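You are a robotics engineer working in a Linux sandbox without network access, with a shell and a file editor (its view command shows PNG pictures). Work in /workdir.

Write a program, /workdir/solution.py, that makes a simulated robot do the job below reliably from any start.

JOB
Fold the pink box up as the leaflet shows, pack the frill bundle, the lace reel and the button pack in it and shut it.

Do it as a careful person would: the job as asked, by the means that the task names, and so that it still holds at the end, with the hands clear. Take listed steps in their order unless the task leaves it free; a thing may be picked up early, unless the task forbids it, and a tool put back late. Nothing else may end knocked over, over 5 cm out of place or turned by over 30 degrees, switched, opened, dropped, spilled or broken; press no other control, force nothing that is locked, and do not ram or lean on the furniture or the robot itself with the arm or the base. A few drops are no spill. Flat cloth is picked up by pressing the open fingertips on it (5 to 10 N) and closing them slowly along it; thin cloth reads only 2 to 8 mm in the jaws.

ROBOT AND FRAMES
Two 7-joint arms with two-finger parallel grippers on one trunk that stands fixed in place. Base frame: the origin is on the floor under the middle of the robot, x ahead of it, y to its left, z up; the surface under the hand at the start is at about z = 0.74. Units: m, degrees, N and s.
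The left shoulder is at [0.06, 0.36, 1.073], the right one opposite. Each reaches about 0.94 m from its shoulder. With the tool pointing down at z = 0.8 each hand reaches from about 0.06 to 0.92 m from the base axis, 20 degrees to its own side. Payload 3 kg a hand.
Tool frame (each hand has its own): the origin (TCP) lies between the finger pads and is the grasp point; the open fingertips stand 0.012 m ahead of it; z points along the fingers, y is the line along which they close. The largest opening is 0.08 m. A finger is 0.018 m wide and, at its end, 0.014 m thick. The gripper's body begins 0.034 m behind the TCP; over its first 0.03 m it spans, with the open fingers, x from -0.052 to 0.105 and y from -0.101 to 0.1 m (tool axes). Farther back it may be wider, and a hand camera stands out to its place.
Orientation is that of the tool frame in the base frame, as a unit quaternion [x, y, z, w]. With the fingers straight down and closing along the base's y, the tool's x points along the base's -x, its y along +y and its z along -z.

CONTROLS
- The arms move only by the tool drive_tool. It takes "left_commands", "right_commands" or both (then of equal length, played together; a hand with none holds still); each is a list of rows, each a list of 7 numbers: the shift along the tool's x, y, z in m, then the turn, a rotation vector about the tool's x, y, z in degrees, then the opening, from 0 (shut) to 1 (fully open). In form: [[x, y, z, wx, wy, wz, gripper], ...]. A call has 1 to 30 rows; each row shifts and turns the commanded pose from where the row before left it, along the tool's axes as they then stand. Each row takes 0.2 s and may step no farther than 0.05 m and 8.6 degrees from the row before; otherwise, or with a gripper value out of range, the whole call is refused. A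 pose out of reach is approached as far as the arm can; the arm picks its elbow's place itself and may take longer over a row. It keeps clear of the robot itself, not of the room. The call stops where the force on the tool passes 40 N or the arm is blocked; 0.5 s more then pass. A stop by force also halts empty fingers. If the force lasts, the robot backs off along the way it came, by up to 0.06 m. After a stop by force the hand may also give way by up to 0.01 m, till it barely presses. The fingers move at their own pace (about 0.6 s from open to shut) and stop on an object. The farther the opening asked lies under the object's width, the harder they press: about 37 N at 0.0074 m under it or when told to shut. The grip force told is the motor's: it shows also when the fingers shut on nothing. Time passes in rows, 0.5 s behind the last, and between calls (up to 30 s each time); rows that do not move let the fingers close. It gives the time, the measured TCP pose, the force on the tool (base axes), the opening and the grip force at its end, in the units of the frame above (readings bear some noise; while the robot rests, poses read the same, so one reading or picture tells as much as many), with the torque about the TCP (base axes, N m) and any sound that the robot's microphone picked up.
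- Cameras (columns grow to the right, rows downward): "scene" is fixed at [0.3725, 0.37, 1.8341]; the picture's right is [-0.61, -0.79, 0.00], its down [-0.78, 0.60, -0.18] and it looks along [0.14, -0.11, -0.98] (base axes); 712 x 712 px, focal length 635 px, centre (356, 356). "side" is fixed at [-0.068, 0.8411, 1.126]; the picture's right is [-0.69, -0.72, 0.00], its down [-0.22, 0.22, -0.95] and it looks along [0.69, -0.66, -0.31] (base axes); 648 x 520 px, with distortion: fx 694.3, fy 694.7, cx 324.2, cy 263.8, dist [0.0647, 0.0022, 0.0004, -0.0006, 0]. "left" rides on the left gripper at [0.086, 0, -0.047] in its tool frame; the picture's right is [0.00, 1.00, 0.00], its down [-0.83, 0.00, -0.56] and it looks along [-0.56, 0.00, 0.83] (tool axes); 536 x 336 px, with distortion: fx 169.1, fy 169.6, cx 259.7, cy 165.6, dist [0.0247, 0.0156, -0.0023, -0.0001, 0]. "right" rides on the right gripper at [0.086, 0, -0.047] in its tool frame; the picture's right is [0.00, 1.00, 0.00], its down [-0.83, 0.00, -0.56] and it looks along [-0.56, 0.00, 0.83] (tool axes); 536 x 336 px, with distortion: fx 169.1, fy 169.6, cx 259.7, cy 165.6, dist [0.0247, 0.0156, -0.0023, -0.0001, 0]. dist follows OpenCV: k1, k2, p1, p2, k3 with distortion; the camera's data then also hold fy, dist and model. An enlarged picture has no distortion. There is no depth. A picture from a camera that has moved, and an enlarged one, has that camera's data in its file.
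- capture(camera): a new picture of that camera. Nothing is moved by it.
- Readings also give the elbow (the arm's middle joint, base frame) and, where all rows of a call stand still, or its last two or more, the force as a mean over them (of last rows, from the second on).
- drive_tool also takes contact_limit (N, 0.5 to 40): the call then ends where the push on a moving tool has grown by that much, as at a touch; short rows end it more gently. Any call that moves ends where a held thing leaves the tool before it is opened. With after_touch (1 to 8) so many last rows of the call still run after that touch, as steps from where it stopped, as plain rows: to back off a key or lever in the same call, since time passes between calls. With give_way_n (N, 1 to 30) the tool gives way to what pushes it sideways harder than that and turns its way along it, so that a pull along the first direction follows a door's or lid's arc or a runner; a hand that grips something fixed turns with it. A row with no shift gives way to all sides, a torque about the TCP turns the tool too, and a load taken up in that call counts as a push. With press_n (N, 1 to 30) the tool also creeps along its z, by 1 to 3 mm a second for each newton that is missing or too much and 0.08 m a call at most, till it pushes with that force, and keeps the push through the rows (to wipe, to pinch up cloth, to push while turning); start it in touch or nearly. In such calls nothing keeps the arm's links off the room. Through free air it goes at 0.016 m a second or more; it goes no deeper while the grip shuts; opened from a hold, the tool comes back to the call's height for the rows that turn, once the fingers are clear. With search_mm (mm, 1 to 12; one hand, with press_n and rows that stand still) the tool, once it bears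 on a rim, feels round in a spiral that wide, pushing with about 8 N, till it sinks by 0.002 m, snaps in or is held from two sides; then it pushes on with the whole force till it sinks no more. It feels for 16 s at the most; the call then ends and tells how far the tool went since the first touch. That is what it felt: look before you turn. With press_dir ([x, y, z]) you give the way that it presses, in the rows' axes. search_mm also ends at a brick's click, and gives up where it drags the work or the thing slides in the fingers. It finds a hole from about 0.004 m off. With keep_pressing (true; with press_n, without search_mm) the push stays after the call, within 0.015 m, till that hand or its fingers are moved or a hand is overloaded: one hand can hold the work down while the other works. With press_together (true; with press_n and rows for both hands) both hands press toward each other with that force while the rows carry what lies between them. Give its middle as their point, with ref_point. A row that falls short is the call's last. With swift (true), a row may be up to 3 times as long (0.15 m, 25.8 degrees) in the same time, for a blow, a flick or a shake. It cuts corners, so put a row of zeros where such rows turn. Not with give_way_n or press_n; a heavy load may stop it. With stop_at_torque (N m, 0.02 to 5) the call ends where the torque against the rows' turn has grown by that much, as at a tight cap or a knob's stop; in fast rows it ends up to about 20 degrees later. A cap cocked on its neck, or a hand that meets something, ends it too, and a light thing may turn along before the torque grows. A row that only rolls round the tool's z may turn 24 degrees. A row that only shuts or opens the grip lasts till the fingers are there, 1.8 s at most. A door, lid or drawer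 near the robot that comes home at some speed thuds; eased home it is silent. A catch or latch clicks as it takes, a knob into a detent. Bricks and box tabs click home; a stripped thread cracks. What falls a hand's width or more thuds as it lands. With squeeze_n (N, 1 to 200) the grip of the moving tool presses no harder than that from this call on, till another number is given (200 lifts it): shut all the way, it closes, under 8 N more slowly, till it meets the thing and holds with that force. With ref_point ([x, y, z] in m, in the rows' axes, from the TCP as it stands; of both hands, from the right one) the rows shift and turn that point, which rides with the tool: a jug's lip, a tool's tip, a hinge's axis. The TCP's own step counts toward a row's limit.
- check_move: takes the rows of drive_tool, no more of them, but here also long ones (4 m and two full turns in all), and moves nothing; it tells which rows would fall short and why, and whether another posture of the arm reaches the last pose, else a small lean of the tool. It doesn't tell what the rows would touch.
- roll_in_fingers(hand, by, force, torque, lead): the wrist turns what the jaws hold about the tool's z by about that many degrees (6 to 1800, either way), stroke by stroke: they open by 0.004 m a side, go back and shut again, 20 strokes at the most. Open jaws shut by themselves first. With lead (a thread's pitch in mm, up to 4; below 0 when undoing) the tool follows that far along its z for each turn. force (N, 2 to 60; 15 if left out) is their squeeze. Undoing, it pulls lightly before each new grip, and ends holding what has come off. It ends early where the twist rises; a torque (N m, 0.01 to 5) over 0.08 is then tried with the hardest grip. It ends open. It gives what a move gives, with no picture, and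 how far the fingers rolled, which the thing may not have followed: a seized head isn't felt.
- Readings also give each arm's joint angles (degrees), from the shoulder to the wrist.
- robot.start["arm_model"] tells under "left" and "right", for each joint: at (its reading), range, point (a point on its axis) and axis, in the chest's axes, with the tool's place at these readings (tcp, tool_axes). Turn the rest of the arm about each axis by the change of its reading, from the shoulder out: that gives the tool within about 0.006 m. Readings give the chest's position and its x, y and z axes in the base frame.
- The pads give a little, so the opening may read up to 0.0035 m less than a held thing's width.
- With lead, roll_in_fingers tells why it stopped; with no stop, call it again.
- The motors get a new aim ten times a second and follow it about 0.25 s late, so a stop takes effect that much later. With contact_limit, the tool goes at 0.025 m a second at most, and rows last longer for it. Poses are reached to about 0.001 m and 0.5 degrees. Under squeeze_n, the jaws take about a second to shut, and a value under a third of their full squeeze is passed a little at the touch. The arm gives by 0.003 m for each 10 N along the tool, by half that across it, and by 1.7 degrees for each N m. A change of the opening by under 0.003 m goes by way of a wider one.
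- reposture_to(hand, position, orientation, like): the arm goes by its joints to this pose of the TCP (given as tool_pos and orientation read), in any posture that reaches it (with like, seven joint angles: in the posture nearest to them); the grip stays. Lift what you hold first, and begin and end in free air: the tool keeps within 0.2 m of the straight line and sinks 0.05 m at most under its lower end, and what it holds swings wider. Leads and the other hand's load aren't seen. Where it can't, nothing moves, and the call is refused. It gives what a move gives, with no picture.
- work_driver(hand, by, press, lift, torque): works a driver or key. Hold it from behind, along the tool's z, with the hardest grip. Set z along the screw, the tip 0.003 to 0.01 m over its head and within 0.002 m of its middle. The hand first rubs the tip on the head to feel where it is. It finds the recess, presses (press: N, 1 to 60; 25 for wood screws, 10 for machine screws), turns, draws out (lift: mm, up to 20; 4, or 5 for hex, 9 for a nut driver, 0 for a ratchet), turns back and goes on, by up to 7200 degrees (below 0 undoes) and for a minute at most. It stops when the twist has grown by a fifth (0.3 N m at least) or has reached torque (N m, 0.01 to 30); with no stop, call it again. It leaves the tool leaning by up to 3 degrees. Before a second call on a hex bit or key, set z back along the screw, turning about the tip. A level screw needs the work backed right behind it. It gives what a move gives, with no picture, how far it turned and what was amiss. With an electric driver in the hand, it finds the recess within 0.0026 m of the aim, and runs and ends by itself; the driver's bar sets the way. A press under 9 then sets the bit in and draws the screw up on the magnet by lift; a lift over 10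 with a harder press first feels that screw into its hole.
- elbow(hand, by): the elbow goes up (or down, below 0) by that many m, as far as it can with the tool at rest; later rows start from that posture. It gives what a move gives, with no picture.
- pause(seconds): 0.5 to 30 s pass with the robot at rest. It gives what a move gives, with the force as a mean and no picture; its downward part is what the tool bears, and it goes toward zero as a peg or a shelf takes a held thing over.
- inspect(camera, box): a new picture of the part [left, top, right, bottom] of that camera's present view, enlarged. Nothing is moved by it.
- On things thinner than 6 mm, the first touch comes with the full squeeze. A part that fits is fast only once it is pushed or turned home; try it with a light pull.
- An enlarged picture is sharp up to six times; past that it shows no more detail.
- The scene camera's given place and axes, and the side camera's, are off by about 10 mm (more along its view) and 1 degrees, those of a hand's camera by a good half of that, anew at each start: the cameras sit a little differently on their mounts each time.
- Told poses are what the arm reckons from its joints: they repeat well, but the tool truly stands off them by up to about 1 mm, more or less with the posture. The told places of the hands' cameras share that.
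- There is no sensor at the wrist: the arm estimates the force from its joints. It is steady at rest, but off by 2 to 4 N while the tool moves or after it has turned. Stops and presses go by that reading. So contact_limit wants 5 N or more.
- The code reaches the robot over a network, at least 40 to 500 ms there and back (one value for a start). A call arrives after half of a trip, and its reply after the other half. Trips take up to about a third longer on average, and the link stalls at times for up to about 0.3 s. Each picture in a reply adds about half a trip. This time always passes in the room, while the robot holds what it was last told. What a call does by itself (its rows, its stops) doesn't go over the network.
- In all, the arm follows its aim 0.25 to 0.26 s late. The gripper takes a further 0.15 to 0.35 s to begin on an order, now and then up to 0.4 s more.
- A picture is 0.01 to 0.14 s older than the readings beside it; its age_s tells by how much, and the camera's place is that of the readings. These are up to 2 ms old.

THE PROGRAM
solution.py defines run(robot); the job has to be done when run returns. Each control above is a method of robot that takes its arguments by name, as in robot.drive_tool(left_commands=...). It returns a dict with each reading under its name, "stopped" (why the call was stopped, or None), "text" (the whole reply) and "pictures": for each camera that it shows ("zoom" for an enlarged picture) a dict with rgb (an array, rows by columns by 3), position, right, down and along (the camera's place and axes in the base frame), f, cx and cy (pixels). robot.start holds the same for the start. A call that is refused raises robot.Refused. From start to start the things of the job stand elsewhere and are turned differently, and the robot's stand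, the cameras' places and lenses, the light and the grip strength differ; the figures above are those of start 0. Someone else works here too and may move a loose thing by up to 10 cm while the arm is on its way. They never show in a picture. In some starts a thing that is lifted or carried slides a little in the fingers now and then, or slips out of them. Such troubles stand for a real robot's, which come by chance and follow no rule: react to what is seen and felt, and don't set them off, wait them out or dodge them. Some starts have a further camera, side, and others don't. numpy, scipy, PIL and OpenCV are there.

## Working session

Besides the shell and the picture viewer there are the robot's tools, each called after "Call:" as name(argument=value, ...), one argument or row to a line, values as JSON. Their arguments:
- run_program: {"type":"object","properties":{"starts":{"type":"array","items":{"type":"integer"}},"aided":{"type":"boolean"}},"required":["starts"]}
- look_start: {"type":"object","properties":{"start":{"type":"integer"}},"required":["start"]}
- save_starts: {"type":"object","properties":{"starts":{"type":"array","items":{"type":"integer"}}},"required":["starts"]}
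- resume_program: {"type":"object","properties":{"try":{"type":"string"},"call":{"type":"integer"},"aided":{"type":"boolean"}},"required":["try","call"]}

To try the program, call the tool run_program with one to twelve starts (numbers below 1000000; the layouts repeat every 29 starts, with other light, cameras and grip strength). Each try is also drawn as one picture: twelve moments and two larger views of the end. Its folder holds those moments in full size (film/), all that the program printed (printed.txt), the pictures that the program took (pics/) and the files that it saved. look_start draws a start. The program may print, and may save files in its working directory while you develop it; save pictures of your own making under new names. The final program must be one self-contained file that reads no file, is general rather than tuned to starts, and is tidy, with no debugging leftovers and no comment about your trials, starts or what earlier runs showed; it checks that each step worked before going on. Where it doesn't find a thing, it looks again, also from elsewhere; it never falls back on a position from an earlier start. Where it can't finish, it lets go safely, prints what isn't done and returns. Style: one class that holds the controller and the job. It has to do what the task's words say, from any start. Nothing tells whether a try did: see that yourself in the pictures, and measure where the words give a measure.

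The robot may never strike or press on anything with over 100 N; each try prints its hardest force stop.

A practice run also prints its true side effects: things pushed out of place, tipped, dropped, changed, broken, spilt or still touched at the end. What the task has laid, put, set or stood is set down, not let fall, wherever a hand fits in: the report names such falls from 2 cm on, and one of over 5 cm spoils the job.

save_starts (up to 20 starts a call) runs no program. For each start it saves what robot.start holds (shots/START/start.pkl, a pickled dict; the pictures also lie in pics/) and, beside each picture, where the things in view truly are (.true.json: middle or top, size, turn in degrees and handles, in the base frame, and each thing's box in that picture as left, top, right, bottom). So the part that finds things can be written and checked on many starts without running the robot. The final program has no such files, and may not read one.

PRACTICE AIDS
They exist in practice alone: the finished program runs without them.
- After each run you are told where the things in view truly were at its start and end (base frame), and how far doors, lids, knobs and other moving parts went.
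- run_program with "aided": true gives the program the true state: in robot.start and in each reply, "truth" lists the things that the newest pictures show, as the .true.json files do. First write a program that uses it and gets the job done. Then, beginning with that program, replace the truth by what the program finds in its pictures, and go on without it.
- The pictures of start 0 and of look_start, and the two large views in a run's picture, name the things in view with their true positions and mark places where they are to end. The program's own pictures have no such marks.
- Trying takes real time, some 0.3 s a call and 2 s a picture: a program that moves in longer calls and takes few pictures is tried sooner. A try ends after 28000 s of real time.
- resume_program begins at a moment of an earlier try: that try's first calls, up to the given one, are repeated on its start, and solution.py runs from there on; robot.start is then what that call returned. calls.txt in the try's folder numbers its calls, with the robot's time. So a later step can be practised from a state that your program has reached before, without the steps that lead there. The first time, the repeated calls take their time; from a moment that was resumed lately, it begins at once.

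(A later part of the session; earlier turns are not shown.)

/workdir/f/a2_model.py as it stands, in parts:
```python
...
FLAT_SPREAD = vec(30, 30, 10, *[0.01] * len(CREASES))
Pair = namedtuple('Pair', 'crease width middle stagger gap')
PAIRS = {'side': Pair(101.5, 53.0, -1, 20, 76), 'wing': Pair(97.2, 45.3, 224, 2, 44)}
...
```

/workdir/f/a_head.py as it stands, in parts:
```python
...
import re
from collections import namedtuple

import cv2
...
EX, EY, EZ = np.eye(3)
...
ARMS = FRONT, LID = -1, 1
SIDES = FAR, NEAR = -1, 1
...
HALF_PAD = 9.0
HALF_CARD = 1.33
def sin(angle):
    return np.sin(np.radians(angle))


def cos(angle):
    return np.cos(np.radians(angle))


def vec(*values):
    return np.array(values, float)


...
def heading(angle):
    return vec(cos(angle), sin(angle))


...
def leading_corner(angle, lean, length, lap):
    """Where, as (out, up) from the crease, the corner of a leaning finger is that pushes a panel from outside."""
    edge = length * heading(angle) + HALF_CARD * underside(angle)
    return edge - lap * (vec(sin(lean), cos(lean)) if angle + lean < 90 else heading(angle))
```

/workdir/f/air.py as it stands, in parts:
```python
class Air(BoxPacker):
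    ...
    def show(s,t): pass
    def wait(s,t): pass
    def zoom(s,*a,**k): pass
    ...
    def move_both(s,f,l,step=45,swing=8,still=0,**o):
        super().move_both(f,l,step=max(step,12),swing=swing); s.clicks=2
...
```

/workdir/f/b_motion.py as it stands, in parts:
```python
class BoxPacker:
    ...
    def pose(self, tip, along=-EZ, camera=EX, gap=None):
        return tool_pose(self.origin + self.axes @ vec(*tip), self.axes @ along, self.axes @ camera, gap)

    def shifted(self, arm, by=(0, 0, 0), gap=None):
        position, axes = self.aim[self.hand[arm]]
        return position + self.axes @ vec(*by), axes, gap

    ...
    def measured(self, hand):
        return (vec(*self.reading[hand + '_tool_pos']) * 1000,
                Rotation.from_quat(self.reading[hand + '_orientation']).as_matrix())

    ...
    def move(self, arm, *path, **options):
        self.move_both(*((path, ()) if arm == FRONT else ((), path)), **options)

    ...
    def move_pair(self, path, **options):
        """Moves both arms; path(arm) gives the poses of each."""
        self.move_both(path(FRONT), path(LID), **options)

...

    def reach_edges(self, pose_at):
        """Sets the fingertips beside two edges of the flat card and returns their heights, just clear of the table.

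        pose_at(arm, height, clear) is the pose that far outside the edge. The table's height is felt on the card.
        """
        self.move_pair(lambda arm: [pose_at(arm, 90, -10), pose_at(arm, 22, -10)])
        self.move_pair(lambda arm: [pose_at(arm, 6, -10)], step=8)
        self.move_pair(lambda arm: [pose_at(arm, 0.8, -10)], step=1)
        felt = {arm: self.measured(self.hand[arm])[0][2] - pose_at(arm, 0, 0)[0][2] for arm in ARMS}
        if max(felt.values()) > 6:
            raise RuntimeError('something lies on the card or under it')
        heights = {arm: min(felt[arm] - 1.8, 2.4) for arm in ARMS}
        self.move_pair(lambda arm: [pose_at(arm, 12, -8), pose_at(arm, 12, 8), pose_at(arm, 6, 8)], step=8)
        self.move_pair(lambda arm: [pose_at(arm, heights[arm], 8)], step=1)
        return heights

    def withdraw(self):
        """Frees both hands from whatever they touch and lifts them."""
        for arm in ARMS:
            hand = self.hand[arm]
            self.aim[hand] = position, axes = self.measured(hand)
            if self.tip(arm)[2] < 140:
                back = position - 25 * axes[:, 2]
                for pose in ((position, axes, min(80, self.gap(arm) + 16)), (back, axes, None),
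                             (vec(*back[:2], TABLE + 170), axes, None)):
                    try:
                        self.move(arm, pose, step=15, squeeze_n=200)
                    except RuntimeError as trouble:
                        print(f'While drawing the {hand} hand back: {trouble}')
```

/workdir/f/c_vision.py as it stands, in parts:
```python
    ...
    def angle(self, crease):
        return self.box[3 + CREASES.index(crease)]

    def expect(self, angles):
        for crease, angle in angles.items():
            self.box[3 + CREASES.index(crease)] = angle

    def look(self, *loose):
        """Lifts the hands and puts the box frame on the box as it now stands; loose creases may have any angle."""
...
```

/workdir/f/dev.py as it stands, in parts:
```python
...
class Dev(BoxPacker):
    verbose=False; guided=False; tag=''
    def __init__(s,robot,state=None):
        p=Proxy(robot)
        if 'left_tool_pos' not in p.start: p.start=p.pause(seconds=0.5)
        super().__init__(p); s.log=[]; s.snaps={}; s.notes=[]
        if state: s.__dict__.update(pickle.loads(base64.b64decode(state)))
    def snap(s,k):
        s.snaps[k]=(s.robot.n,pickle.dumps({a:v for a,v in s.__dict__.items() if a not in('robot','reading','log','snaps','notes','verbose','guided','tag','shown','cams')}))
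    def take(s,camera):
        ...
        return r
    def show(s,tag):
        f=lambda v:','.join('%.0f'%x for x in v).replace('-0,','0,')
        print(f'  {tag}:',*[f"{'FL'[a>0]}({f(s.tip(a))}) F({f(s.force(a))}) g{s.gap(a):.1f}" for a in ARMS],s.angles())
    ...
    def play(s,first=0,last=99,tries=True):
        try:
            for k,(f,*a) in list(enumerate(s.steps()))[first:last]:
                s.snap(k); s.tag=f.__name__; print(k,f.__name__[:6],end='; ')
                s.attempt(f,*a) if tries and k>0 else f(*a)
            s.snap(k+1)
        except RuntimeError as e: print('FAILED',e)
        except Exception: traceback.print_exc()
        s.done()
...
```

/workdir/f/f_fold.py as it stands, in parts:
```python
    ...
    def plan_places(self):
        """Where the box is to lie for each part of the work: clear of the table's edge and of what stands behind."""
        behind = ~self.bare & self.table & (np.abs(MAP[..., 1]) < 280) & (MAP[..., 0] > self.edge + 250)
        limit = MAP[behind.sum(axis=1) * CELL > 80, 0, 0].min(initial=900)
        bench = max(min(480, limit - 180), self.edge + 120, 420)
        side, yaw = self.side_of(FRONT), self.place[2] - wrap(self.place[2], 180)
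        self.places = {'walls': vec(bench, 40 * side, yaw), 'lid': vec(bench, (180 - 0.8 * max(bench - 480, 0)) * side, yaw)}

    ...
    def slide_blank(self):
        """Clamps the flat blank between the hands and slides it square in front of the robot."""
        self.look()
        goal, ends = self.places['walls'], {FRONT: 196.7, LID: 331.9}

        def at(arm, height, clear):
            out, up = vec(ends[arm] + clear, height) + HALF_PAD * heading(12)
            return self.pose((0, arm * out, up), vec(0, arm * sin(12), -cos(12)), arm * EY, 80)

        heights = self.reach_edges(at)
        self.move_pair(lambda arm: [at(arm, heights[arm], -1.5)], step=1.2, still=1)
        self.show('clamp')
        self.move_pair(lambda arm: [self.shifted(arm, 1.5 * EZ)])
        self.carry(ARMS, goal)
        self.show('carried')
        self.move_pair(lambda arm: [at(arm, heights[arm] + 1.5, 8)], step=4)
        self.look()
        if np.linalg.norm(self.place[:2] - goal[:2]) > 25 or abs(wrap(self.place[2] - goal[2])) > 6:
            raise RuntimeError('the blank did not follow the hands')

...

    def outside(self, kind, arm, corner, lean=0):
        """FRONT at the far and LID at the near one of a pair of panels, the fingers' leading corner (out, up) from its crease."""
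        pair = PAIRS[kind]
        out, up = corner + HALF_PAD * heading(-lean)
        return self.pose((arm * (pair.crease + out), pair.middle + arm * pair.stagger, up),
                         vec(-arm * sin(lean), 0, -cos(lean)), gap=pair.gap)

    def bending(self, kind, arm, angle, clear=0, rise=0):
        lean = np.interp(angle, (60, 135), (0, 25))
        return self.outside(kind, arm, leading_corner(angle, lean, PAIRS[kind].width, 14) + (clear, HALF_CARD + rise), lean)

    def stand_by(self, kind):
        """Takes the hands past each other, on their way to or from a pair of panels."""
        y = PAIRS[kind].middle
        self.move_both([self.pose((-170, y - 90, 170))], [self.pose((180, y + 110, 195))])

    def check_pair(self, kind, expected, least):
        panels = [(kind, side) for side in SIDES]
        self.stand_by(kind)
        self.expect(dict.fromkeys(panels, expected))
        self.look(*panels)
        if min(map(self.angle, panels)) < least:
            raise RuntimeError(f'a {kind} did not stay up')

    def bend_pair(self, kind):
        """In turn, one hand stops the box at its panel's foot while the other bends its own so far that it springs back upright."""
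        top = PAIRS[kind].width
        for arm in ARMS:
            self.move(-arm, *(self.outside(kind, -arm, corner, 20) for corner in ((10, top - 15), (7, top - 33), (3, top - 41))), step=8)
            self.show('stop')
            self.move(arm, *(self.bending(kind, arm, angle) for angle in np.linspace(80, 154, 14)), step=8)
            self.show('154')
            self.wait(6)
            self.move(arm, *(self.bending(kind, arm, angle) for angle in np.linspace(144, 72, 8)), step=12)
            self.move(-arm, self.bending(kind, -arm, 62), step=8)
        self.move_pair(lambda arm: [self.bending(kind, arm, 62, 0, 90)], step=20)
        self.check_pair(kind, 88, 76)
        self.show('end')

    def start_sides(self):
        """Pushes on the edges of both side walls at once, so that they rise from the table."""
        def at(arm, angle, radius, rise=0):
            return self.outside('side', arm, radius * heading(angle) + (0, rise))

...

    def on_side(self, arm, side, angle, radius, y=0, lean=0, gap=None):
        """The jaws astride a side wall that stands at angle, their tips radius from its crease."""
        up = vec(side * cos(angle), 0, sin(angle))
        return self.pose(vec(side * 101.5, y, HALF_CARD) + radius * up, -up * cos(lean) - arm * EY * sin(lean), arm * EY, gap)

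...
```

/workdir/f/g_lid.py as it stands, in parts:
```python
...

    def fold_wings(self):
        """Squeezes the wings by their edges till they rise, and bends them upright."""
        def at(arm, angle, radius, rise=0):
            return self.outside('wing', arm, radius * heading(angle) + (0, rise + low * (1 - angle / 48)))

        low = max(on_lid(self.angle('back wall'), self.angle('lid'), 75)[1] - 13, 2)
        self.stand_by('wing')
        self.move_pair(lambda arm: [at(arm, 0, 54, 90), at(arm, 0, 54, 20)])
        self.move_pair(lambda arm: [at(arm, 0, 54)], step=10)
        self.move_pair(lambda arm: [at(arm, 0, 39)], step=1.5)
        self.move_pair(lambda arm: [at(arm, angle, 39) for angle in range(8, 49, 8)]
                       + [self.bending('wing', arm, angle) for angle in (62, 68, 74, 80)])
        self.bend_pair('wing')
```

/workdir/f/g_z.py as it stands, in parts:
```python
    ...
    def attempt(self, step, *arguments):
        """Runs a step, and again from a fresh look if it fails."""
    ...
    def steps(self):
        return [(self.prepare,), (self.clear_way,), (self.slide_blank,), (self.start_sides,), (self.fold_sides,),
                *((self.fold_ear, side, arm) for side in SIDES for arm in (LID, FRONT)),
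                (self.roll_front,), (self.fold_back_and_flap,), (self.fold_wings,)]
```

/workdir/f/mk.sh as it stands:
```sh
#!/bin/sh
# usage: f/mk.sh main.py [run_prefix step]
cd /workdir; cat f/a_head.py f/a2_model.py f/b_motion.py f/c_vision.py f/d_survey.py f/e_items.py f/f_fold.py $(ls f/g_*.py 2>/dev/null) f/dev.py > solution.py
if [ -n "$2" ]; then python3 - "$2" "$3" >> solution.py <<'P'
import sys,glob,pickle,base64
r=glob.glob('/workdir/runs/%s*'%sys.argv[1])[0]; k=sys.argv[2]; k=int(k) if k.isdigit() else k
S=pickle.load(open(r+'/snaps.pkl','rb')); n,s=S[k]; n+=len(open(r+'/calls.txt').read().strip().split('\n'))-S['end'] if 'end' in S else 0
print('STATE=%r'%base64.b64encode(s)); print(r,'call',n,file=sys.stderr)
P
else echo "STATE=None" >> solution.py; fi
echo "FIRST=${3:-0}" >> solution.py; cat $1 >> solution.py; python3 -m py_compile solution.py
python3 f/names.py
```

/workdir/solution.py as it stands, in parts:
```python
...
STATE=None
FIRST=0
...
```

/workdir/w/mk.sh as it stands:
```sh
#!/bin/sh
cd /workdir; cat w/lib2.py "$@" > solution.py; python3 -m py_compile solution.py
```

```bash
cd /workdir/f; cp f_fold.py old_fold2.txt; python3 - <<'E'
def sub(f,a,b):
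    s=open(f).read(); assert s.count(a)==1,(f,a,s.count(a)); open(f,'w').write(s.replace(a,b))
def between(f,a,b,new):
    s=open(f).read(); i=s.index(a); j=s.index(b,i) if b else len(s); open(f,'w').write(s[:i]+new+s[j:])
between('a2_model.py',"Pair = namedtuple","BOX = ","PAIRS = {'side': (101.5, 53.0, 0), 'wing': (97.2, 45.3, 224)}\n")
sub('a_head.py',"from collections import namedtuple\n","")
between('b_motion.py',"    def reach_edges","    def withdraw",'''    def reach_edges(self, arms, pose_at):
        """Sets these arms' fingertips beside edges of the flat card and returns their heights, just clear of the table.

        pose_at(arm, height, clear) is the pose that far outside the edge. The table's height is felt on the card.
        """
        def follow(stops, step):
            self.move_pair(lambda arm: [pose_at(arm, *stop) for stop in stops(arm) if arm in arms], step=step)

        follow(lambda arm: [(90, -10), (30, -10)], 45)
        follow(lambda arm: [(6, -10)], 8)
        follow(lambda arm: [(0.8, -10)], 1)
        felt = {arm: self.measured(self.hand[arm])[0][2] - pose_at(arm, 0, 0)[0][2] for arm in ARMS}
        if max(felt[arm] for arm in arms) > 6:
            raise RuntimeError('something lies on the card or under it')
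        heights = {arm: min(felt[arm] - 2.2, 1.8) for arm in ARMS}
        follow(lambda arm: [(30, -10), (30, 8), (6, 8)], 15)
        follow(lambda arm: [(heights[arm], 8)], 1)
        self.note('felt', [(round(felt[a], 1), round(self.measured(self.hand[a])[0][2] - pose_at(a, 0, 0)[0][2], 1)) for a in arms])
        return heights

''')
sub('f_fold.py',"self.reach_edges(at)","self.reach_edges(ARMS, at)")
sub('f_fold.py',"self.shifted(arm, 1.5 * EZ)","self.shifted(arm, EZ)")
sub('f_fold.py',"at(arm, heights[arm], -1.5)]","at(arm, heights[arm], -2)]")
sub('f_fold.py',"heights[arm] + 1.5, 8)","heights[arm] + 1, 8)")
sub('f_fold.py',"vec(bench, 40 * side, yaw), 'lid': vec(bench, (180 - 0.8 * max(bench - 480, 0)) * side, yaw)}","vec(bench, 30 * side, yaw), 'lid': vec(bench, max(200, bench - 295) * side, yaw)}")
between('f_fold.py',"    def outside","    def on_side",'''    def outside(self, kind, arm, corner, lean=0):
        """FRONT at the far or LID at the near one of a pair of panels, the fingers' leading corner (out, up) from its crease."""
        crease, _, y = PAIRS[kind]
        out, up = corner + HALF_PAD * heading(-lean)
        return self.pose((arm * (crease + out), y, up), vec(-arm * sin(lean), 0, -cos(lean)), gap=44)

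    def stand_by(self, kind):
        """Takes the hands past each other, on their way to or from a pair of panels."""
        y = PAIRS[kind][2]
        self.move_both([self.pose((-170, y - 90, 170))], [self.pose((180, y + 110, 195))])

    def steady(self, kind, arm):
        """Keeps the box from sliding toward this arm's panel: presses on the panel if it is flat, else stands at its foot."""
        if self.angle((kind, arm)) < 40:
            self.move(arm, *(self.outside(kind, arm, vec(15, height)) for height in (100, 45)))
            self.move(arm, self.outside(kind, arm, vec(15, 7)), step=10)
            self.move(arm, self.outside(kind, arm, vec(15, -3.5)), step=1.5)
        else:
            self.move(arm, *(self.outside(kind, arm, corner, 20) for corner in ((28, 100), (28, 25))))
            self.move(arm, *(self.outside(kind, arm, corner, 20) for corner in ((12, 9), (1.5, 9))), step=5)

    def fold_up(self, kind, arm):
        """Lifts a side wall or a wing by its edge, then bends it so far that it springs back upright."""
        panel, width = (kind, arm), PAIRS[kind][1]

        def at_edge(angle, radius, rise):
            return self.outside(kind, arm, radius * heading(angle) + (0, rise))

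        def bending(angle, clear=0, rise=0):
            lean = np.interp(angle, (60, 135), (0, 25))
            return self.outside(kind, arm, leading_corner(angle, lean, width, 14) + (clear, HALF_CARD + rise), lean)

        self.stand_by(kind)
        self.steady(kind, -arm)
        self.show('steady')
        if self.angle(panel) < 25:
            height = self.reach_edges([arm], lambda _, height, clear: at_edge(0, width + clear, height))[arm]
            self.move(arm, at_edge(0, width - 8, height), step=1.5)
            self.show('squeeze')
            self.move(arm, *(at_edge(angle, width - 7, height) for angle in range(8, 73, 8)))
            self.show('72')
            self.wait(3)
            self.move(arm, at_edge(58, width - 3, 0), at_edge(45, width + 2, 0), at_edge(30, width + 12, 0), step=15)
        else:
            self.move(arm, bending(25, 12, 90), bending(25, 12, 30))
        self.move(arm, bending(25, 12), *map(bending, np.linspace(28, 154, 22)), step=8)
        self.show('154')
        self.wait(6)
        self.move(arm, *map(bending, np.linspace(144, 64, 9)), step=12)
        self.move_pair(lambda each: [self.shifted(each, (each * 6, 0, 12)), self.shifted(each, (each * 15, 0, 100))], step=20)
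        self.stand_by(kind)
        self.expect({panel: 88})
        self.look(*((kind, side) for side in SIDES))
        self.show('end')
        if self.angle(panel) < 76:
            raise RuntimeError(f'a {kind} did not stay up')

''')
between('g_lid.py',"\n    def fold_wings",None,"")
between('g_z.py',"        return [(self.prepare,)",None,'''        return [(self.prepare,), (self.clear_way,), (self.slide_blank,), *((self.fold_up, 'side', arm) for arm in ARMS),
                *((self.fold_ear, side, arm) for side in SIDES for arm in (LID, FRONT)),
                (self.roll_front,), (self.fold_back_and_flap,), *((self.fold_up, 'wing', arm) for arm in ARMS)]
''')
sub('dev.py',"    def show(s,tag):","    def note(s,*a): print(' ',*[str(x).replace('np.float64','') for x in a])\n    def show(s,tag):")
sub('air.py',"    def wait(s,t)","    def note(s,*a): pass\n    def wait(s,t)")
E
cd ..; f/mk.sh f/m1.py
```

```text
(no output)
```

Call:
run_program(
  starts=[9,15],
  aided=true,
)

```text
start 9: the program ran to its end; ended at 406 s after 177 calls; force stops 1, the hardest at 40 N; side effects: none; picture: runs/060_start9/film.png
truly, at the start (base frame, m): pink box middle [0.565, 0.156, 0.741], turned 149.0 degrees; frill bundle middle [0.526, 0.456, 0.75], turned -107.0 degrees; pink box inside top [0.564, 0.155, 0.743], turned 149.0 degrees; lace reel middle [0.509, -0.227, 0.75], turned 30.0 degrees; button pack middle [0.643, -0.34, 0.75], turned -81.0 degrees; pink box right front ear middle [0.512, 0.315, 0.741], turned to -0.0 degrees (shut 90.0, open 0.0); pink box right side middle [0.456, 0.223, 0.741], turned to 0.0 degrees (shut 90.0, open 0.0); pink box front wall middle [0.621, 0.249, 0.741], turned to -0.0 degrees (shut 90.0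, open 0.0); pink box wall top middle [0.637, 0.274, 0.741], turned to -0.0 degrees (shut 90.0, open 0.0); pink box inner wall middle [0.652, 0.299, 0.741], turned to -0.0 degrees (shut 90.0, open 0.0); pink box left lid wing middle [0.554, -0.088, 0.741], turned to 0.0 degrees (shut 90.0, open 0.0); pink box right back ear middle [0.4, 0.131, 0.741], turned to 0.0 degrees (shut 90.0, open 0.0); pink box lid flap middle [0.404, -0.108, 0.741], turned to 0.0 degrees (shut 90.0, open 0.0); pink box lid middle [0.455, -0.024, 0.741], turned to -0.0 degrees (shut 90.0, open 0.0); pink box back wall middle [0.509, 0.064, 0.741], turned to -0.0 degrees (shut 90.0, open 0.0); pink box left back ear middle [0.618, -0.002, 0.741], turned to 0.0 degrees (shut 90.0, open 0.0)
truly, at the end (base frame, m): pink box middle [0.426, 0.028, 0.745], turned -180.0 degrees; frill bundle middle [0.526, 0.456, 0.75], turned -107.0 degrees; pink box inside top [0.426, 0.026, 0.746], turned -180.0 degrees; lace reel middle [0.508, -0.381, 0.75], turned 30.0 degrees; button pack middle [0.605, -0.394, 0.75], turned -90.0 degrees; pink box inner wall middle [0.425, 0.196, 0.745], turned to 0.2 degrees (shut 90.0, open 0.0); pink box lid middle [0.428, -0.183, 0.745], turned to 0.0 degrees (shut 90.0, open 0.0); pink box wall top middle [0.425, 0.166, 0.745], turned to 0.2 degrees (shut 90.0, open 0.0); pink box lid flap middle [0.429, -0.282, 0.745], turned to -0.0 degrees (shut 90.0, open 0.0); pink box front wall middle [0.425, 0.136, 0.745], turned to 0.0 degrees (shut 90.0, open 0.0); pink box left lid wing middle [0.544, -0.186, 0.76], turned to 0.1 degrees (shut 90.0, open 0.0); pink box left front ear middle [0.552, 0.136, 0.749], turned to -0.0 degrees (shut 90.0, open 0.0); pink box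 back wall middle [0.427, -0.08, 0.745], turned to -0.0 degrees (shut 90.0, open 0.0); pink box right lid wing middle [0.311, -0.187, 0.731], turned to 0.0 degrees (shut 90.0, open 0.0); pink box right front ear middle [0.298, 0.135, 0.729], turned to 0.8 degrees (shut 90.0, open 0.0); pink box left back ear middle [0.553, -0.079, 0.75], turned to 0.4 degrees (shut 90.0, open 0.0)
truly, parts that move: pink box right front ear turns from 90 (shut) to 0 (open) degrees: -0 at the start, -0.1 to 1.2 on the way, 0.8 at the end; pink box right side turns from 90 (shut) to 0 (open) degrees: 0 at the start, -9.8 to 0.1 on the way, -1.5 at the end; pink box front wall turns from 90 (shut) to 0 (open) degrees: -0 at the start, -0.9 to 6.6 on the way, 0 at the end; pink box wall top turns from 90 (shut) to 0 (open) degrees: -0 at the start, -0 to 6.5 on the way, 0.2 at the end; pink box inner wall turns from 90 (shut) to 0 (open) degrees: -0 at the start, -0 to 6 on the way, 0.2 at the end; pink box left lid wing turns from 90 (shut) to 0 (open) degrees: 0 at the start, 0 to 0.1 on the way, 0.1 at the end; pink box right back ear turns from 90 (shut) to 0 (open) degrees: 0 at the start, 0 to 1.3 on the way, 0.9 at the end; pink box lid flap turns from 90 (shut) to 0 (open) degrees: 0 at the start, -0.1 to 0.1 on the way, -0 at the end
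  steady: F(-174,-91,170) F(0,-1,1) g80.0 L(125,0,4) F(3,7,15) g43.7  |1,-1 y0 t0
  felt [((3.4), (1.2))]
  squeeze: F(-160,-2,3) F(-10,-2,-0) g44.2 L(126,-2,4) F(9,5,13) g43.7  |3,-2 y0 t0
  72: F(-127,-2,46) F(-4,-3,-0) g44.0 L(133,-3,1) F(20,2,11) g43.7 sF=-60 sN=-8 |18,-3 y0 t22
  154: F(-78,-2,22) F(-11,-3,8) g44.0 L(134,-2,-2) F(21,2,6) g44.0 sF=-38 |34,-4 y1 t36
  look 0.65 e[ 4.5 -0.5 -0.2] sF=65/-28 wF=20/0 sN=-3/-1 BAD
  end: F(-26,-189,199) F(1,-2,-0) g80.0 L(-25,261,200) F(2,1,-2) g80.0 sF=-28 sN=-1 |0,0 y0 t6
a side did not stay up; trying again.
  look 0.73 e[ 4.1 -0.6 -0.2] fw=12/-0 sF=-11/-28 wF=26/0 BAD
  steady: F(-170,-90,170) F(-2,-1,2) g80.0 L(125,1,-4) F(1,3,-0) g44.0  |4,0 y0 t17
  felt [((4.3), (2.3))]
  squeeze: F(-156,0,2) F(1,-2,-1) g44.0 L(126,1,-4) F(2,1,-1) g44.0 sF=-33 sN=-4 |4,0 y0 t15
  72: F(-124,0,46) F(-1,1,1) g44.0 L(126,1,-4) F(4,4,-1) g44.0 sN=-1 |32,1 y0 t18
  154: F(-77,-1,17) F(-5,-3,2) g44.0 L(128,1,-3) F(7,3,3) g43.7 sF=-55 |50,1 y-0 t14
  look 0.52 e[50.   1.   0.4] sF=88/-32 sN=-1/-1 BAD
  end: F(-49,-191,201) F(4,-2,-1) g80.0 L(-51,259,200) F(2,2,-3) g80.0 sF=-32 |0,0 y0 t8
a side did not stay up; trying again.
  look 0.66 e[ 5.7 -1.2 -0.4] fw=11/-0 iw=-14/0 sF=-15/-32 wF=32/0 wN=-16/0 BAD
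  steady: F(-169,-90,170) F(-1,-3,2) g80.0 L(126,-1,-2) F(3,3,-4) g44.0  |0,0 y0 t8
  felt [((5.2), (2.2))]
  squeeze: F(-155,1,2) F(1,-1,-0) g44.0 L(126,-1,-2) F(2,4,-2) g44.0 sF=-27 |6,0 y0 t7
  72: F(-124,1,46) F(0,-1,-0) g44.0 L(126,-1,-2) F(3,3,-2) g44.0  |6,0 y0 t7
  154: F(-74,1,17) F(-1,-4,0) g44.0 L(126,-1,-2) F(1,2,-5) g44.0 sF=-16 |11,1 y1 t5
  look 0.68 e[ 3.7 -0.7 -0.5] sF=-10/-24 wF=21/0 sN=-10/-1 wN=-14/0 BAD
  end: F(-11,-191,200) F(1,-3,-2) g80.0 L(-6,259,200) F(2,1,-3) g80.0 sF=-24 |0,0 y0 t7
a side did not stay up; trying again.
  look 0.70 e[ 4.4 -0.8 -0.6] fw=9/0 iw=-11/0 sF=-11/-24 wF=24/0 wN=-12/0 BAD
  steady: F(-170,-90,171) F(-1,-2,-0) g80.0 L(126,0,-4) F(2,4,-4) g44.0  |0,0 y0 t7
  felt [((5.1), (2.4))]
  squeeze: F(-157,0,2) F(0,-2,-1) g44.0 L(125,0,-4) F(3,2,-4) g44.0  |4,-0 y0 t7
  72: F(-125,0,46) F(0,-1,-1) g44.0 L(125,0,-4) F(1,2,-4) g44.0  |4,-0 y0 t7
  154: F(-77,0,17) F(-2,-2,2) g44.0 L(126,0,-4) F(3,2,-3) g44.0 sF=-17 |6,-0 y0 t5
  look 0.66 e[ 5.2 -0.8 -0.1] sF=-11/-24 wF=25/0 sN=-10/-2 wN=-9/0 BAD
  end: F(-6,-190,200) F(1,-2,-2) g80.0 L(-6,259,201) F(2,0,-2) g80.0 sF=-24 |0,0 y0 t7
FAILED a side did not stay up
t 404.3 calls 177 bench [np.float64(515.0), np.float64(515.0)]  |0,0 y0 t7

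start 15: the program ran to its end; ended at 685 s after 341 calls; force stops 0; side effects: none; picture: runs/060_start15/film.png
truly, at the start (base frame, m): pink box middle [0.461, -0.08, 0.741], turned 24.0 degrees; frill bundle middle [0.507, 0.34, 0.75], turned 96.0 degrees; pink box inside top [0.461, -0.078, 0.743], turned 24.0 degrees; lace reel middle [0.499, -0.544, 0.75], turned -15.0 degrees; button pack middle [0.4, -0.47, 0.75], turned -50.0 degrees; box leaflet middle [0.815, -0.066, 0.873], turned -103.0 degrees; pink box right side middle [0.579, -0.028, 0.741], turned to 0.0 degrees (shut 90.0, open 0.0); pink box right front ear middle [0.622, -0.126, 0.741], turned to -0.0 degrees (shut 90.0, open 0.0); pink box right back ear middle [0.535, 0.071, 0.741], turned to 0.0 degrees (shut 90.0, open 0.0); pink box inner wall middle [0.53, -0.233, 0.741], turned to -0.0 degrees (shut 90.0, open 0.0); pink box left front ear middle [0.388, -0.23, 0.741], turned to -0.0 degrees (shut 90.0, open 0.0); pink box wall top middle [0.518, -0.206, 0.741], turned to -0.0 degrees (shut 90.0, open 0.0); pink box right lid wing middle [0.482, 0.164, 0.741], turned to 0.0 degrees (shut 90.0, open 0.0); pink box front wall middle [0.505, -0.179, 0.741], turned to -0.0 degrees (shut 90.0, open 0.0); pink box back wall middle [0.418, 0.019, 0.741], turned to -0.0 degrees (shut 90.0, open 0.0); yellow t-shirt middle [0.672, -0.544, 0.748], its own corners (two of the hem, then the upper outer ends) [[0.738, -0.423, 0.742], [0.731, -0.424, 0.756], [0.809, -0.524, 0.749], [0.819, -0.535, 0.75]], the middle of its top edge [0.576, -0.446, 0.763], 32% lying open
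truly, at the end (base frame, m): pink box middle [0.469, -0.2, 0.741], turned -6.0 degrees; frill bundle middle [0.45, 0.411, 0.75], turned 90.0 degrees; pink box inside top [0.47, -0.198, 0.743], turned -6.0 degrees; lace reel middle [0.499, -0.544, 0.75], turned -15.0 degrees; button pack middle [0.4, -0.47, 0.75], turned -50.0 degrees; pink box lid flap middle [0.502, 0.095, 0.778], turned to 60.9 degrees (shut 90.0, open 0.0); pink box wall top middle [0.461, -0.278, 0.795], turned to 80.7 degrees (shut 90.0, open 0.0); pink box lid middle [0.492, 0.009, 0.752], turned to -2.6 degrees (shut 90.0, open 0.0); pink box right lid wing middle [0.59, 0.001, 0.773], turned to 86.9 degrees (shut 90.0, open 0.0); pink box front wall middle [0.461, -0.281, 0.768], turned to 89.5 degrees (shut 90.0, open 0.0); pink box inner wall middle [0.461, -0.274, 0.77], turned to 98.4 degrees (shut 90.0, open 0.0); pink box right front ear middle [0.533, -0.286, 0.768], turned to 89.6 degrees (shut 90.0, open 0.0); pink box left front ear middle [0.389, -0.27, 0.769], turned to 89.6 degrees (shut 90.0, open 0.0); pink box left lid wing middle [0.376, 0.026, 0.75], turned to -8.5 degrees (shut 90.0, open 0.0); pink box back wall middle [0.481, -0.093, 0.744], turned to 6.4 degrees (shut 90.0, open 0.0); pink box left back ear middle [0.406, -0.11, 0.769], turned to 81.9 degrees (shut 90.0, open 0.0)
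truly, parts that move: pink box right side turns from 90 (shut) to 0 (open) degrees: 0 at the start, 0 to 143.4 on the way, 89.8 at the end; pink box right front ear turns from 90 (shut) to 0 (open) degrees: -0 at the start, -15.4 to 143.2 on the way, 89.6 at the end; pink box right back ear turns from 90 (shut) to 0 (open) degrees: 0 at the start, -15.9 to 144.2 on the way, 82.6 at the end; pink box inner wall turns from 90 (shut) to 0 (open) degrees: -0 at the start, -0 to 109.5 on the way, 98.4 at the end; pink box left front ear turns from 90 (shut) to 0 (open) degrees: -0 at the start, -24.2 to 145 on the way, 89.6 at the end; pink box wall top turns from 90 (shut) to 0 (open) degrees: -0 at the start, -0 to 98.2 on the way, 80.7 at the end; pink box right lid wing turns from 90 (shut) to 0 (open) degrees: 0 at the start, -0.1 to 148 on the way, 86.9 at the end; pink box front wall turns from 90 (shut) to 0 (open) degrees: -0 at the start, -0 to 90.5 on the way, 89.5 at the end
(1.3))]
  squeeze: F(-148,223,3) F(-11,2,-2) g43.9 L(121,224,2) F(2,4,18) g44.1  |2,2 y0 t9
  72: F(-122,222,42) F(-7,-3,3) g44.2 L(123,224,2) F(5,5,18) g44.1 wF=63 |4,2 y-0 t9
  154: F(-77,225,15) F(-2,1,5) g44.1 L(122,224,2) F(5,4,19) g43.9 wF=147 |4,2 y0 t8
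  end: F(-3,-191,199) F(3,4,-2) g80.0 L(-5,260,200) F(2,1,-2) g80.0 wF=87 |0,0 y0 t0
12 fold_u;   steady: F(-107,225,6) F(-1,1,-1) g43.9 L(180,334,195) F(-2,2,-1) g80.0  |0,0 y-0 t0
  felt [((2.3), (0.1))]
  squeeze: F(-109,223,7) F(-5,0,0) g43.9 L(145,224,-1) F(4,2,1) g43.9  |-2,-2 y-1 t0
  72: F(-121,220,10) F(-31,0,-5) g43.9 L(130,223,35) F(31,0,2) g44.1 lid=-2 wF=102 wN=-12 |-12,-5 y-1 t10
  154: F(-107,224,6) F(-2,0,-1) g43.9 L(78,225,12) F(1,2,2) g43.9 wF=89 wN=2 |3,-4 y-3 t9
  end: F(-4,-188,199) F(4,4,-3) g80.0 L(5,262,200) F(3,1,-1) g80.0 wN=-10 |1,0 y0 t0
a wing did not stay up; trying again.
  steady: F(-107,224,6) F(1,0,0) g43.9 L(180,335,195) F(-3,1,0) g80.0  |1,0 y0 t0
  felt [((2.5), (0.3))]
  squeeze: F(-108,223,7) F(-3,-1,-1) g43.9 L(145,224,-0) F(2,3,0) g43.9 wN=-17 |-2,-0 y-1 t1
  72: F(-108,224,7) F(-3,0,-2) g43.9 L(120,224,35) F(3,1,0) g43.9 wF=102 wN=-71 |-6,-2 y0 t19
  154: F(-107,224,6) F(-1,0,-0) g43.9 L(78,225,12) F(1,1,1) g43.9 wF=90 wN=3 |1,-2 y-3 t11
  end: F(-9,-192,200) F(4,4,-3) g80.0 L(3,257,200) F(2,0,-1) g80.0 bw=6 wF=87 wN=-9 |0,1 y-0 t0
a wing did not stay up; trying again.
  look 1.00 e[ 0.1 -1.1 -0.1]  
  steady: F(-109,224,7) F(1,1,-2) g43.9 L(180,334,195) F(-2,1,2) g80.0  |0,0 y0 t0
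  felt [((3.9), (2.0))]
  squeeze: F(-110,223,7) F(-2,0,-0) g43.9 L(145,224,2) F(2,3,2) g43.9 wN=-12 |-3,-2 y-1 t0
  72: F(-110,223,7) F(-5,1,0) g43.9 L(119,223,38) F(5,1,2) g43.9 wF=101 wN=-70 |-7,-4 y0 t19
  154: F(-110,223,7) F(-1,1,-1) g43.9 L(78,223,14) F(1,1,3) g44.1 wF=89 wN=1 |2,-4 y-4 t9
  end: F(-6,-188,200) F(3,3,-3) g80.0 L(6,262,201) F(1,0,1) g80.0 wF=87 wN=-10 |1,1 y0 t0
a wing did not stay up; trying again.
  steady: F(-108,224,7) F(1,1,0) g43.9 L(180,335,195) F(-2,3,-0) g80.0  |1,1 y0 t0
  felt [((4.0), (1.2))]
  squeeze: F(-110,223,8) F(-3,1,0) g43.9 L(145,225,1) F(3,3,2) g43.9 wN=-13 |-3,-0 y-1 t0
  72: F(-110,223,8) F(-4,1,0) g43.9 L(120,224,37) F(3,3,1) g44.1 wF=101 wN=-70 |-7,-2 y0 t19
  154: F(-109,223,8) F(-2,2,-0) g43.9 L(78,224,13) F(2,0,3) g43.9 wF=89 wN=3 |1,-3 y-3 t10
  end: F(-4,-190,200) F(3,2,-3) g80.0 L(5,261,199) F(1,2,-1) g80.0 wN=-8 |1,1 y1 t0
FAILED a wing did not stay up
t 684.4 calls 341 bench [np.float64(480.0), np.float64(480.0)]  |1,1 y1 t0
```

```bash
cd /workdir; head -9 runs/060_start9/printed.txt | cut -c1-170;  head -16 runs/060_start15/printed.txt | cut -c1-170; cd f; cat > ed.py <<'E'
def sub(f,a,b):
    s=open(f).read(); assert s.count(a)==1,(f,a,s.count(a)); open(f,'w').write(s.replace(a,b))
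def between(f,a,b,new):
    s=open(f).read(); i=s.index(a); j=s.index(b,i) if b else len(s); open(f,'w').write(s[:i]+new+s[j:])
E
python3 - <<'E'
from ed import *
between('f_fold.py',"    def steady","    def on_side",'''    def press(self, kind, arm, out):
        """Presses the card flat on the table, that far out from the crease of this arm's panel."""
        for height, step in ((100, 45), (45, 45), (7, 10), (-4, 1.5)):
            self.move(arm, self.outside(kind, arm, vec(out, height)), step=step)

    def lift_panel(self, kind, arm):
        """Lifts a flat side wall or wing by its edge, while the other hand holds down what it hangs on."""
        def at(angle, radius, rise=0):
            return self.outside(kind, arm, radius * heading(angle) + (0, rise))

        width = PAIRS[kind][1]
        self.press(kind, -arm, -64)
        height = self.reach_edges([arm], lambda _, height, clear: at(0, width + clear, height))[arm]
        self.move(arm, at(0, width - 6, height), step=1.5)
        self.show('squeeze')
        self.move(arm, *(at(angle, width - 6, height) for angle in range(8, 65, 8)))
        self.show('64')
        self.wait(3)
        self.move(arm, at(52, width - 2), at(40, width + 4), at(28, width + 12), at(28, width + 12, 60), step=15)
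        self.move(-arm, self.shifted(-arm, (0, 0, 40)), step=10)
        self.move(-arm, self.shifted(-arm, (0, 0, 60)))

    def fold_up(self, kind, arm):
        """Bends a side wall or wing so far that it springs back upright; the other hand keeps the box from sliding."""
        panel, width = (kind, arm), PAIRS[kind][1]

        def at(angle, clear=0, rise=0):
            lean = np.interp(angle, (60, 135), (0, 25))
            return self.outside(kind, arm, leading_corner(angle, lean, width, 14) + (clear, HALF_CARD + rise), lean)

        self.stand_by(kind)
        if self.angle(panel) < 22:
            self.lift_panel(kind, arm)
        if self.angle((kind, -arm)) < 40:
            self.press(kind, -arm, 15)
        else:
            self.move(-arm, *(self.outside(kind, -arm, corner, 20) for corner in ((28, 100), (28, 25))))
            self.move(-arm, *(self.outside(kind, -arm, corner, 20) for corner in ((12, 9), (2, 9))), step=5)
        self.move(arm, at(25, 12, 80), at(25, 12, 25))
        self.show('25')
        self.move(arm, at(25, 12), *map(at, np.linspace(28, 154, 22)), step=8)
        self.show('154')
        self.wait(6)
        self.move(arm, *map(at, np.linspace(144, 64, 9)), step=12)
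        self.move_pair(lambda each: [self.shifted(each, (each * 6, 0, 12)), self.shifted(each, (each * 15, 0, 100))], step=20)
        self.stand_by(kind)
        self.expect({panel: 88})
        self.look(*((kind, side) for side in SIDES))
        self.show('end')
        if self.angle(panel) < 76:
            raise RuntimeError(f'a {kind} did not stay up')

''')
sub('dev.py',"s.attempt(f,*a) if tries and k>0","s.attempt(f,*a) if tries and k>0 and k not in s.once")
sub('dev.py',"verbose=False;","once=(); verbose=False;")
E
cat > m1.py <<'E'
def run(robot):
    d=Dev(robot,STATE); d.guided=True; d.once=range(3,30); d.play(FIRST,tries=True)
E
cd ..; f/mk.sh f/m1.py
```

```text
0 prepar; 1 clear_; 2 slide_;   felt [((3.5), (2.1)), ((3.5), (2.0))]
  clamp: F(0,-205,4) F(3,-5,-2) g80.0 L(0,340,4) F(1,7,-2) g80.0  |0,-1 y0 t0
  STOP 58: F(-83,-273,5) F(0,-4,-0) g80.0 L(96,242,4) F(9,6,4) g80.0  |-14,-81 y-19 t0
    []
stopped in row 11 (right hand): the force on the tool passed its limit at 40 N (the readings are from after the stop); the commanded pose is now the measured one; trying 
  felt [((3.3), (0.9)), ((3.3), (1.2))]
  clamp: F(0,-205,3) F(3,-6,-2) g80.0 L(0,340,3) F(0,9,1) g80.0  |1,-1 y0 t0
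  carried: F(-1,-204,4) F(3,-9,-1) g80.0 L(0,341,3) F(0,8,-2) g80.0  |1,0 y0 t0
3 fold_u;   strayed 83 left [ 4.1  1.9 -0.1] [-0.4 -0.5  1.1]
0 prepar; 1 clear_;   frill z368 0.69 e[-4.1  0.  -4.4]
2 slide_;   felt [((3.0), (1.0)), ((3.6), (1.9))]
  clamp: F(0,-205,3) F(3,-2,-2) g80.0 L(0,340,4) F(0,7,2) g80.0  |0,-1 y0 t0
  carried: F(0,-205,3) F(2,-3,-4) g80.0 L(0,340,4) F(2,4,-1) g80.0  |2,-1 y0 t0
3 fold_u;   steady: F(-170,-90,170) F(0,-1,-0) g80.0 L(124,0,4) F(2,9,20) g43.8  |0,1 y0 t0
  felt [((3.1), (0.4))]
  squeeze: F(-161,-1,3) F(-12,0,-3) g43.9 L(125,-1,4) F(5,7,21) g43.9  |2,-1 y0 t0
  72: F(-129,-2,50) F(-7,-4,7) g43.9 L(126,-2,4) F(6,5,21) g43.9 sF=65 |3,-1 y0 t0
  154: F(-81,0,22) F(-12,0,9) g43.9 L(126,-2,4) F(5,4,21) g43.9 sF=139 eFf=-4 eFb=-4 |2,-1 y0 t0
  end: F(-2,-189,200) F(4,3,-4) g80.0 L(-4,262,201) F(2,2,-1) g80.0 sF=84 |1,0 y0 t0
4 fold_u;   steady: F(-111,0,6) F(1,-1,-0) g43.9 L(178,110,196) F(-2,1,2) g80.0  |1,0 y0 t0
  STOP 73: F(-112,0,6) F(-2,-1,-1) g43.9 L(160,35,125) F(-2,1,0) g43.9  |2,0 y0 t0
    ['left hand out of reach, approached as far as the arm can: row 3 (row 3: the arm would meet the other arm; short by 0.011 m and 0.0 degrees)']
a pose is out of reach; trying again.
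  steady: F(-111,0,6) F(-1,2,-0) g43.9 L(180,110,194) F(-2,2,-1) g80.0  |1,-0 y0 t0
  felt [((3.9), (1.8))]
```

Call:
run_program(
  starts=[9,15],
  aided=true,
)

```text
start 9: the program ran to its end; ended at 171 s after 89 calls; force stops 1, the hardest at 40 N; side effects: box is still touched; picture: runs/061_start9/film.png
truly, at the start (base frame, m): pink box middle [0.565, 0.156, 0.741], turned 149.0 degrees; frill bundle middle [0.526, 0.456, 0.75], turned -107.0 degrees; pink box inside top [0.564, 0.155, 0.743], turned 149.0 degrees; lace reel middle [0.509, -0.227, 0.75], turned 30.0 degrees; button pack middle [0.643, -0.34, 0.75], turned -81.0 degrees; pink box right front ear middle [0.512, 0.315, 0.741], turned to -0.0 degrees (shut 90.0, open 0.0); pink box right side middle [0.456, 0.223, 0.741], turned to 0.0 degrees (shut 90.0, open 0.0); pink box front wall middle [0.621, 0.249, 0.741], turned to -0.0 degrees (shut 90.0, open 0.0); pink box wall top middle [0.637, 0.274, 0.741], turned to -0.0 degrees (shut 90.0, open 0.0); pink box inner wall middle [0.652, 0.299, 0.741], turned to -0.0 degrees (shut 90.0, open 0.0); pink box left lid wing middle [0.554, -0.088, 0.741], turned to 0.0 degrees (shut 90.0, open 0.0); pink box right back ear middle [0.4, 0.131, 0.741], turned to 0.0 degrees (shut 90.0, open 0.0); pink box lid flap middle [0.404, -0.108, 0.741], turned to 0.0 degrees (shut 90.0, open 0.0); pink box lid middle [0.455, -0.024, 0.741], turned to -0.0 degrees (shut 90.0, open 0.0); pink box back wall middle [0.509, 0.064, 0.741], turned to -0.0 degrees (shut 90.0, open 0.0); pink box left back ear middle [0.618, -0.002, 0.741], turned to 0.0 degrees (shut 90.0, open 0.0)
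truly, at the end (base frame, m): pink box middle [0.515, 0.03, 0.741], turned -180.0 degrees; frill bundle middle [0.526, 0.456, 0.75], turned -107.0 degrees; pink box inside top [0.515, 0.029, 0.743], turned -180.0 degrees; lace reel middle [0.508, -0.381, 0.75], turned 30.0 degrees; button pack middle [0.604, -0.394, 0.75], turned -90.0 degrees; pink box left side middle [0.643, 0.031, 0.742], turned to 0.1 degrees (shut 90.0, open 0.0); pink box right side middle [0.387, 0.03, 0.742], turned to 0.2 degrees (shut 90.0, open 0.0); pink box left back ear middle [0.643, -0.077, 0.742], turned to 1.1 degrees (shut 90.0, open 0.0); pink box left front ear middle [0.643, 0.138, 0.742], turned to 0.0 degrees (shut 90.0, open 0.0); pink box back wall middle [0.515, -0.078, 0.741], turned to 0.1 degrees (shut 90.0, open 0.0); pink box front wall middle [0.515, 0.139, 0.742], turned to 0.0 degrees (shut 90.0, open 0.0); pink box right back ear middle [0.387, -0.077, 0.742], turned to 1.0 degrees (shut 90.0, open 0.0); pink box right front ear middle [0.387, 0.138, 0.742], turned to -0.0 degrees (shut 90.0, open 0.0); pink box wall top middle [0.515, 0.169, 0.742], turned to 0.0 degrees (shut 90.0, open 0.0); pink box inner wall middle [0.515, 0.198, 0.742], turned to -0.0 degrees (shut 90.0, open 0.0); pink box lid middle [0.516, -0.181, 0.742], turned to -0.0 degrees (shut 90.0, open 0.0)
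truly, parts that move: pink box right front ear turns from 90 (shut) to 0 (open) degrees: -0 at the start, -0.2 to -0 on the way, -0 at the end; pink box right side turns from 90 (shut) to 0 (open) degrees: 0 at the start, 0 to 0.2 on the way, 0.2 at the end; pink box front wall turns from 90 (shut) to 0 (open) degrees: -0 at the start, -0.6 to 5.1 on the way, 0 at the end; pink box wall top turns from 90 (shut) to 0 (open) degrees: -0 at the start, -0 to 3.5 on the way, 0 at the end; pink box inner wall turns from 90 (shut) to 0 (open) degrees: -0 at the start, -0 to 3.1 on the way, -0 at the end; pink box left lid wing turns from 90 (shut) to 0 (open) degrees: 0 at the start, 0 to 0.1 on the way, 0.1 at the end; pink box right back ear turns from 90 (shut) to 0 (open) degrees: 0 at the start, 0 to 1.3 on the way, 1 at the end; pink box lid flap turns from 90 (shut) to 0 (open) degrees: 0 at the start, -0.1 to 0 on the way, -0 at the end
0 prepar; 1 clear_; 2 slide_;   felt [((3.4), (1.9)), ((3.4), (0.5))]
  clamp: F(1,-205,3) F(3,-4,-2) g80.0 L(0,341,2) F(0,6,-1) g80.0  |-0,-1 y0 t0
  STOP 58: F(-134,-292,6) F(3,-3,-0) g80.0 L(119,191,3) F(2,2,2) g80.0  |-39,-112 y-27 t0
    []
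stopped in row 6 (right hand): the force on the tool passed its limit at 40 N (the readings are from after the stop); the commanded pose is now the measured one; trying again.
  felt [((3.4), (0.4)), ((3.5), (1.3))]
  clamp: F(1,-206,2) F(4,-7,2) g80.0 L(0,340,3) F(0,5,-0) g80.0  |0,-1 y0 t0
  carried: F(0,-204,2) F(2,-6,0) g80.0 L(0,341,5) F(1,4,-2) g80.0  |0,0 y0 t0
3 fold_u;   STOP 89: F(-156,1,12) F(1,-1,1) g44.0 L(46,0,4) F(2,7,20) g43.5  |2,-1 y0 t0
    ['left hand out of reach, approached as far as the arm can: row 4 (row 4: the arm would meet the other arm; short by 0.004 m and 0.0 degrees)']
FAILED a pose is out of reach
t 171.0 calls 89 bench [np.float64(515.0), np.float64(515.0)]  |2,-1 y0 t0

start 15: the program ran to its end; ended at 88 s after 55 calls; force stops 0; side effects: box is still touched; picture: runs/061_start15/film.png
truly, at the start (base frame, m): pink box middle [0.461, -0.08, 0.741], turned 24.0 degrees; frill bundle middle [0.507, 0.34, 0.75], turned 96.0 degrees; pink box inside top [0.461, -0.078, 0.743], turned 24.0 degrees; lace reel middle [0.499, -0.544, 0.75], turned -15.0 degrees; button pack middle [0.4, -0.47, 0.75], turned -50.0 degrees; box leaflet middle [0.815, -0.066, 0.873], turned -103.0 degrees; pink box right side middle [0.579, -0.028, 0.741], turned to 0.0 degrees (shut 90.0, open 0.0); pink box right front ear middle [0.622, -0.126, 0.741], turned to -0.0 degrees (shut 90.0, open 0.0); pink box right back ear middle [0.535, 0.071, 0.741], turned to 0.0 degrees (shut 90.0, open 0.0); pink box inner wall middle [0.53, -0.233, 0.741], turned to -0.0 degrees (shut 90.0, open 0.0); pink box left front ear middle [0.388, -0.23, 0.741], turned to -0.0 degrees (shut 90.0, open 0.0); pink box wall top middle [0.518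, -0.206, 0.741], turned to -0.0 degrees (shut 90.0, open 0.0); pink box right lid wing middle [0.482, 0.164, 0.741], turned to 0.0 degrees (shut 90.0, open 0.0); pink box front wall middle [0.505, -0.179, 0.741], turned to -0.0 degrees (shut 90.0, open 0.0); pink box back wall middle [0.418, 0.019, 0.741], turned to -0.0 degrees (shut 90.0, open 0.0); yellow t-shirt middle [0.672, -0.544, 0.748], its own corners (two of the hem, then the upper outer ends) [[0.738, -0.423, 0.742], [0.731, -0.424, 0.756], [0.809, -0.524, 0.749], [0.819, -0.535, 0.75]], the middle of its top edge [0.576, -0.446, 0.763], 32% lying open
truly, at the end (base frame, m): pink box middle [0.479, -0.031, 0.741], turned 0.0 degrees; frill bundle middle [0.45, 0.411, 0.75], turned 90.0 degrees; pink box inside top [0.479, -0.029, 0.743], turned 0.0 degrees; lace reel middle [0.499, -0.544, 0.75], turned -15.0 degrees; button pack middle [0.4, -0.47, 0.75], turned -50.0 degrees; pink box right side middle [0.607, -0.03, 0.741], turned to 0.0 degrees (shut 90.0, open 0.0); pink box left side middle [0.351, -0.031, 0.742], turned to 0.1 degrees (shut 90.0, open 0.0); pink box right front ear middle [0.607, -0.138, 0.742], turned to 0.0 degrees (shut 90.0, open 0.0); pink box right back ear middle [0.606, 0.077, 0.742], turned to 0.1 degrees (shut 90.0, open 0.0); pink box front wall middle [0.479, -0.139, 0.741], turned to 0.0 degrees (shut 90.0, open 0.0); pink box back wall middle [0.478, 0.077, 0.741], turned to 0.1 degrees (shut 90.0, open 0.0); pink box left front ear middle [0.351, -0.139, 0.742], turned to 0.0 degrees (shut 90.0, open 0.0); pink box left back ear middle [0.35, 0.076, 0.742], turned to 0.1 degrees (shut 90.0, open 0.0); pink box wall top middle [0.479, -0.169, 0.742], turned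 to 0.0 degrees (shut 90.0, open 0.0); pink box inner wall middle [0.479, -0.198, 0.742], turned to -0.0 degrees (shut 90.0, open 0.0); box leaflet middle [0.815, -0.066, 0.873], turned -103.0 degrees
truly, parts that move: pink box right side turns from 90 (shut) to 0 (open) degrees: 0 at the start, 0 to 0 on the way, 0 at the end; pink box right front ear turns from 90 (shut) to 0 (open) degrees: -0 at the start, -0 to -0 on the way, 0 at the end; pink box right back ear turns from 90 (shut) to 0 (open) degrees: 0 at the start, 0 to 0.1 on the way, 0.1 at the end; pink box inner wall turns from 90 (shut) to 0 (open) degrees: -0 at the start, -0 to -0 on the way, -0 at the end; pink box left front ear turns from 90 (shut) to 0 (open) degrees: -0 at the start, -0 to -0 on the way, 0 at the end; pink box wall top turns from 90 (shut) to 0 (open) degrees: -0 at the start, -0 to -0 on the way, 0 at the end; pink box right lid wing turns from 90 (shut) to 0 (open) degrees: 0 at the start, 0 to 0 on the way, 0 at the end; pink box front wall turns from 90 (shut) to 0 (open) degrees: -0 at the start, -0 to 0.5 on the way, 0 at the end
0 prepar; 1 clear_;   frill z188 0.88 e[ 5.3 -1.6 -1.4]
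  frill z368 0.67 e[-6.7 -2.5  1. ]
2 slide_;   felt [((3.1), (1.1)), ((3.7), (1.8))]
  clamp: F(1,-205,3) F(2,-2,-3) g80.0 L(0,340,4) F(-1,7,1) g80.0  |0,-1 y0 t0
  carried: F(1,-205,4) F(3,-2,-0) g80.0 L(0,340,4) F(-1,6,2) g80.0  |2,-1 y0 t0
3 fold_u;   strayed 55 right [1.6 0.3 6.1] [0.2 0.3 0.1]
FAILED something lies on the card or under it
t 88.3 calls 55 bench [np.float64(480.0), np.float64(480.0)]  |0,-0 y0 t0
```

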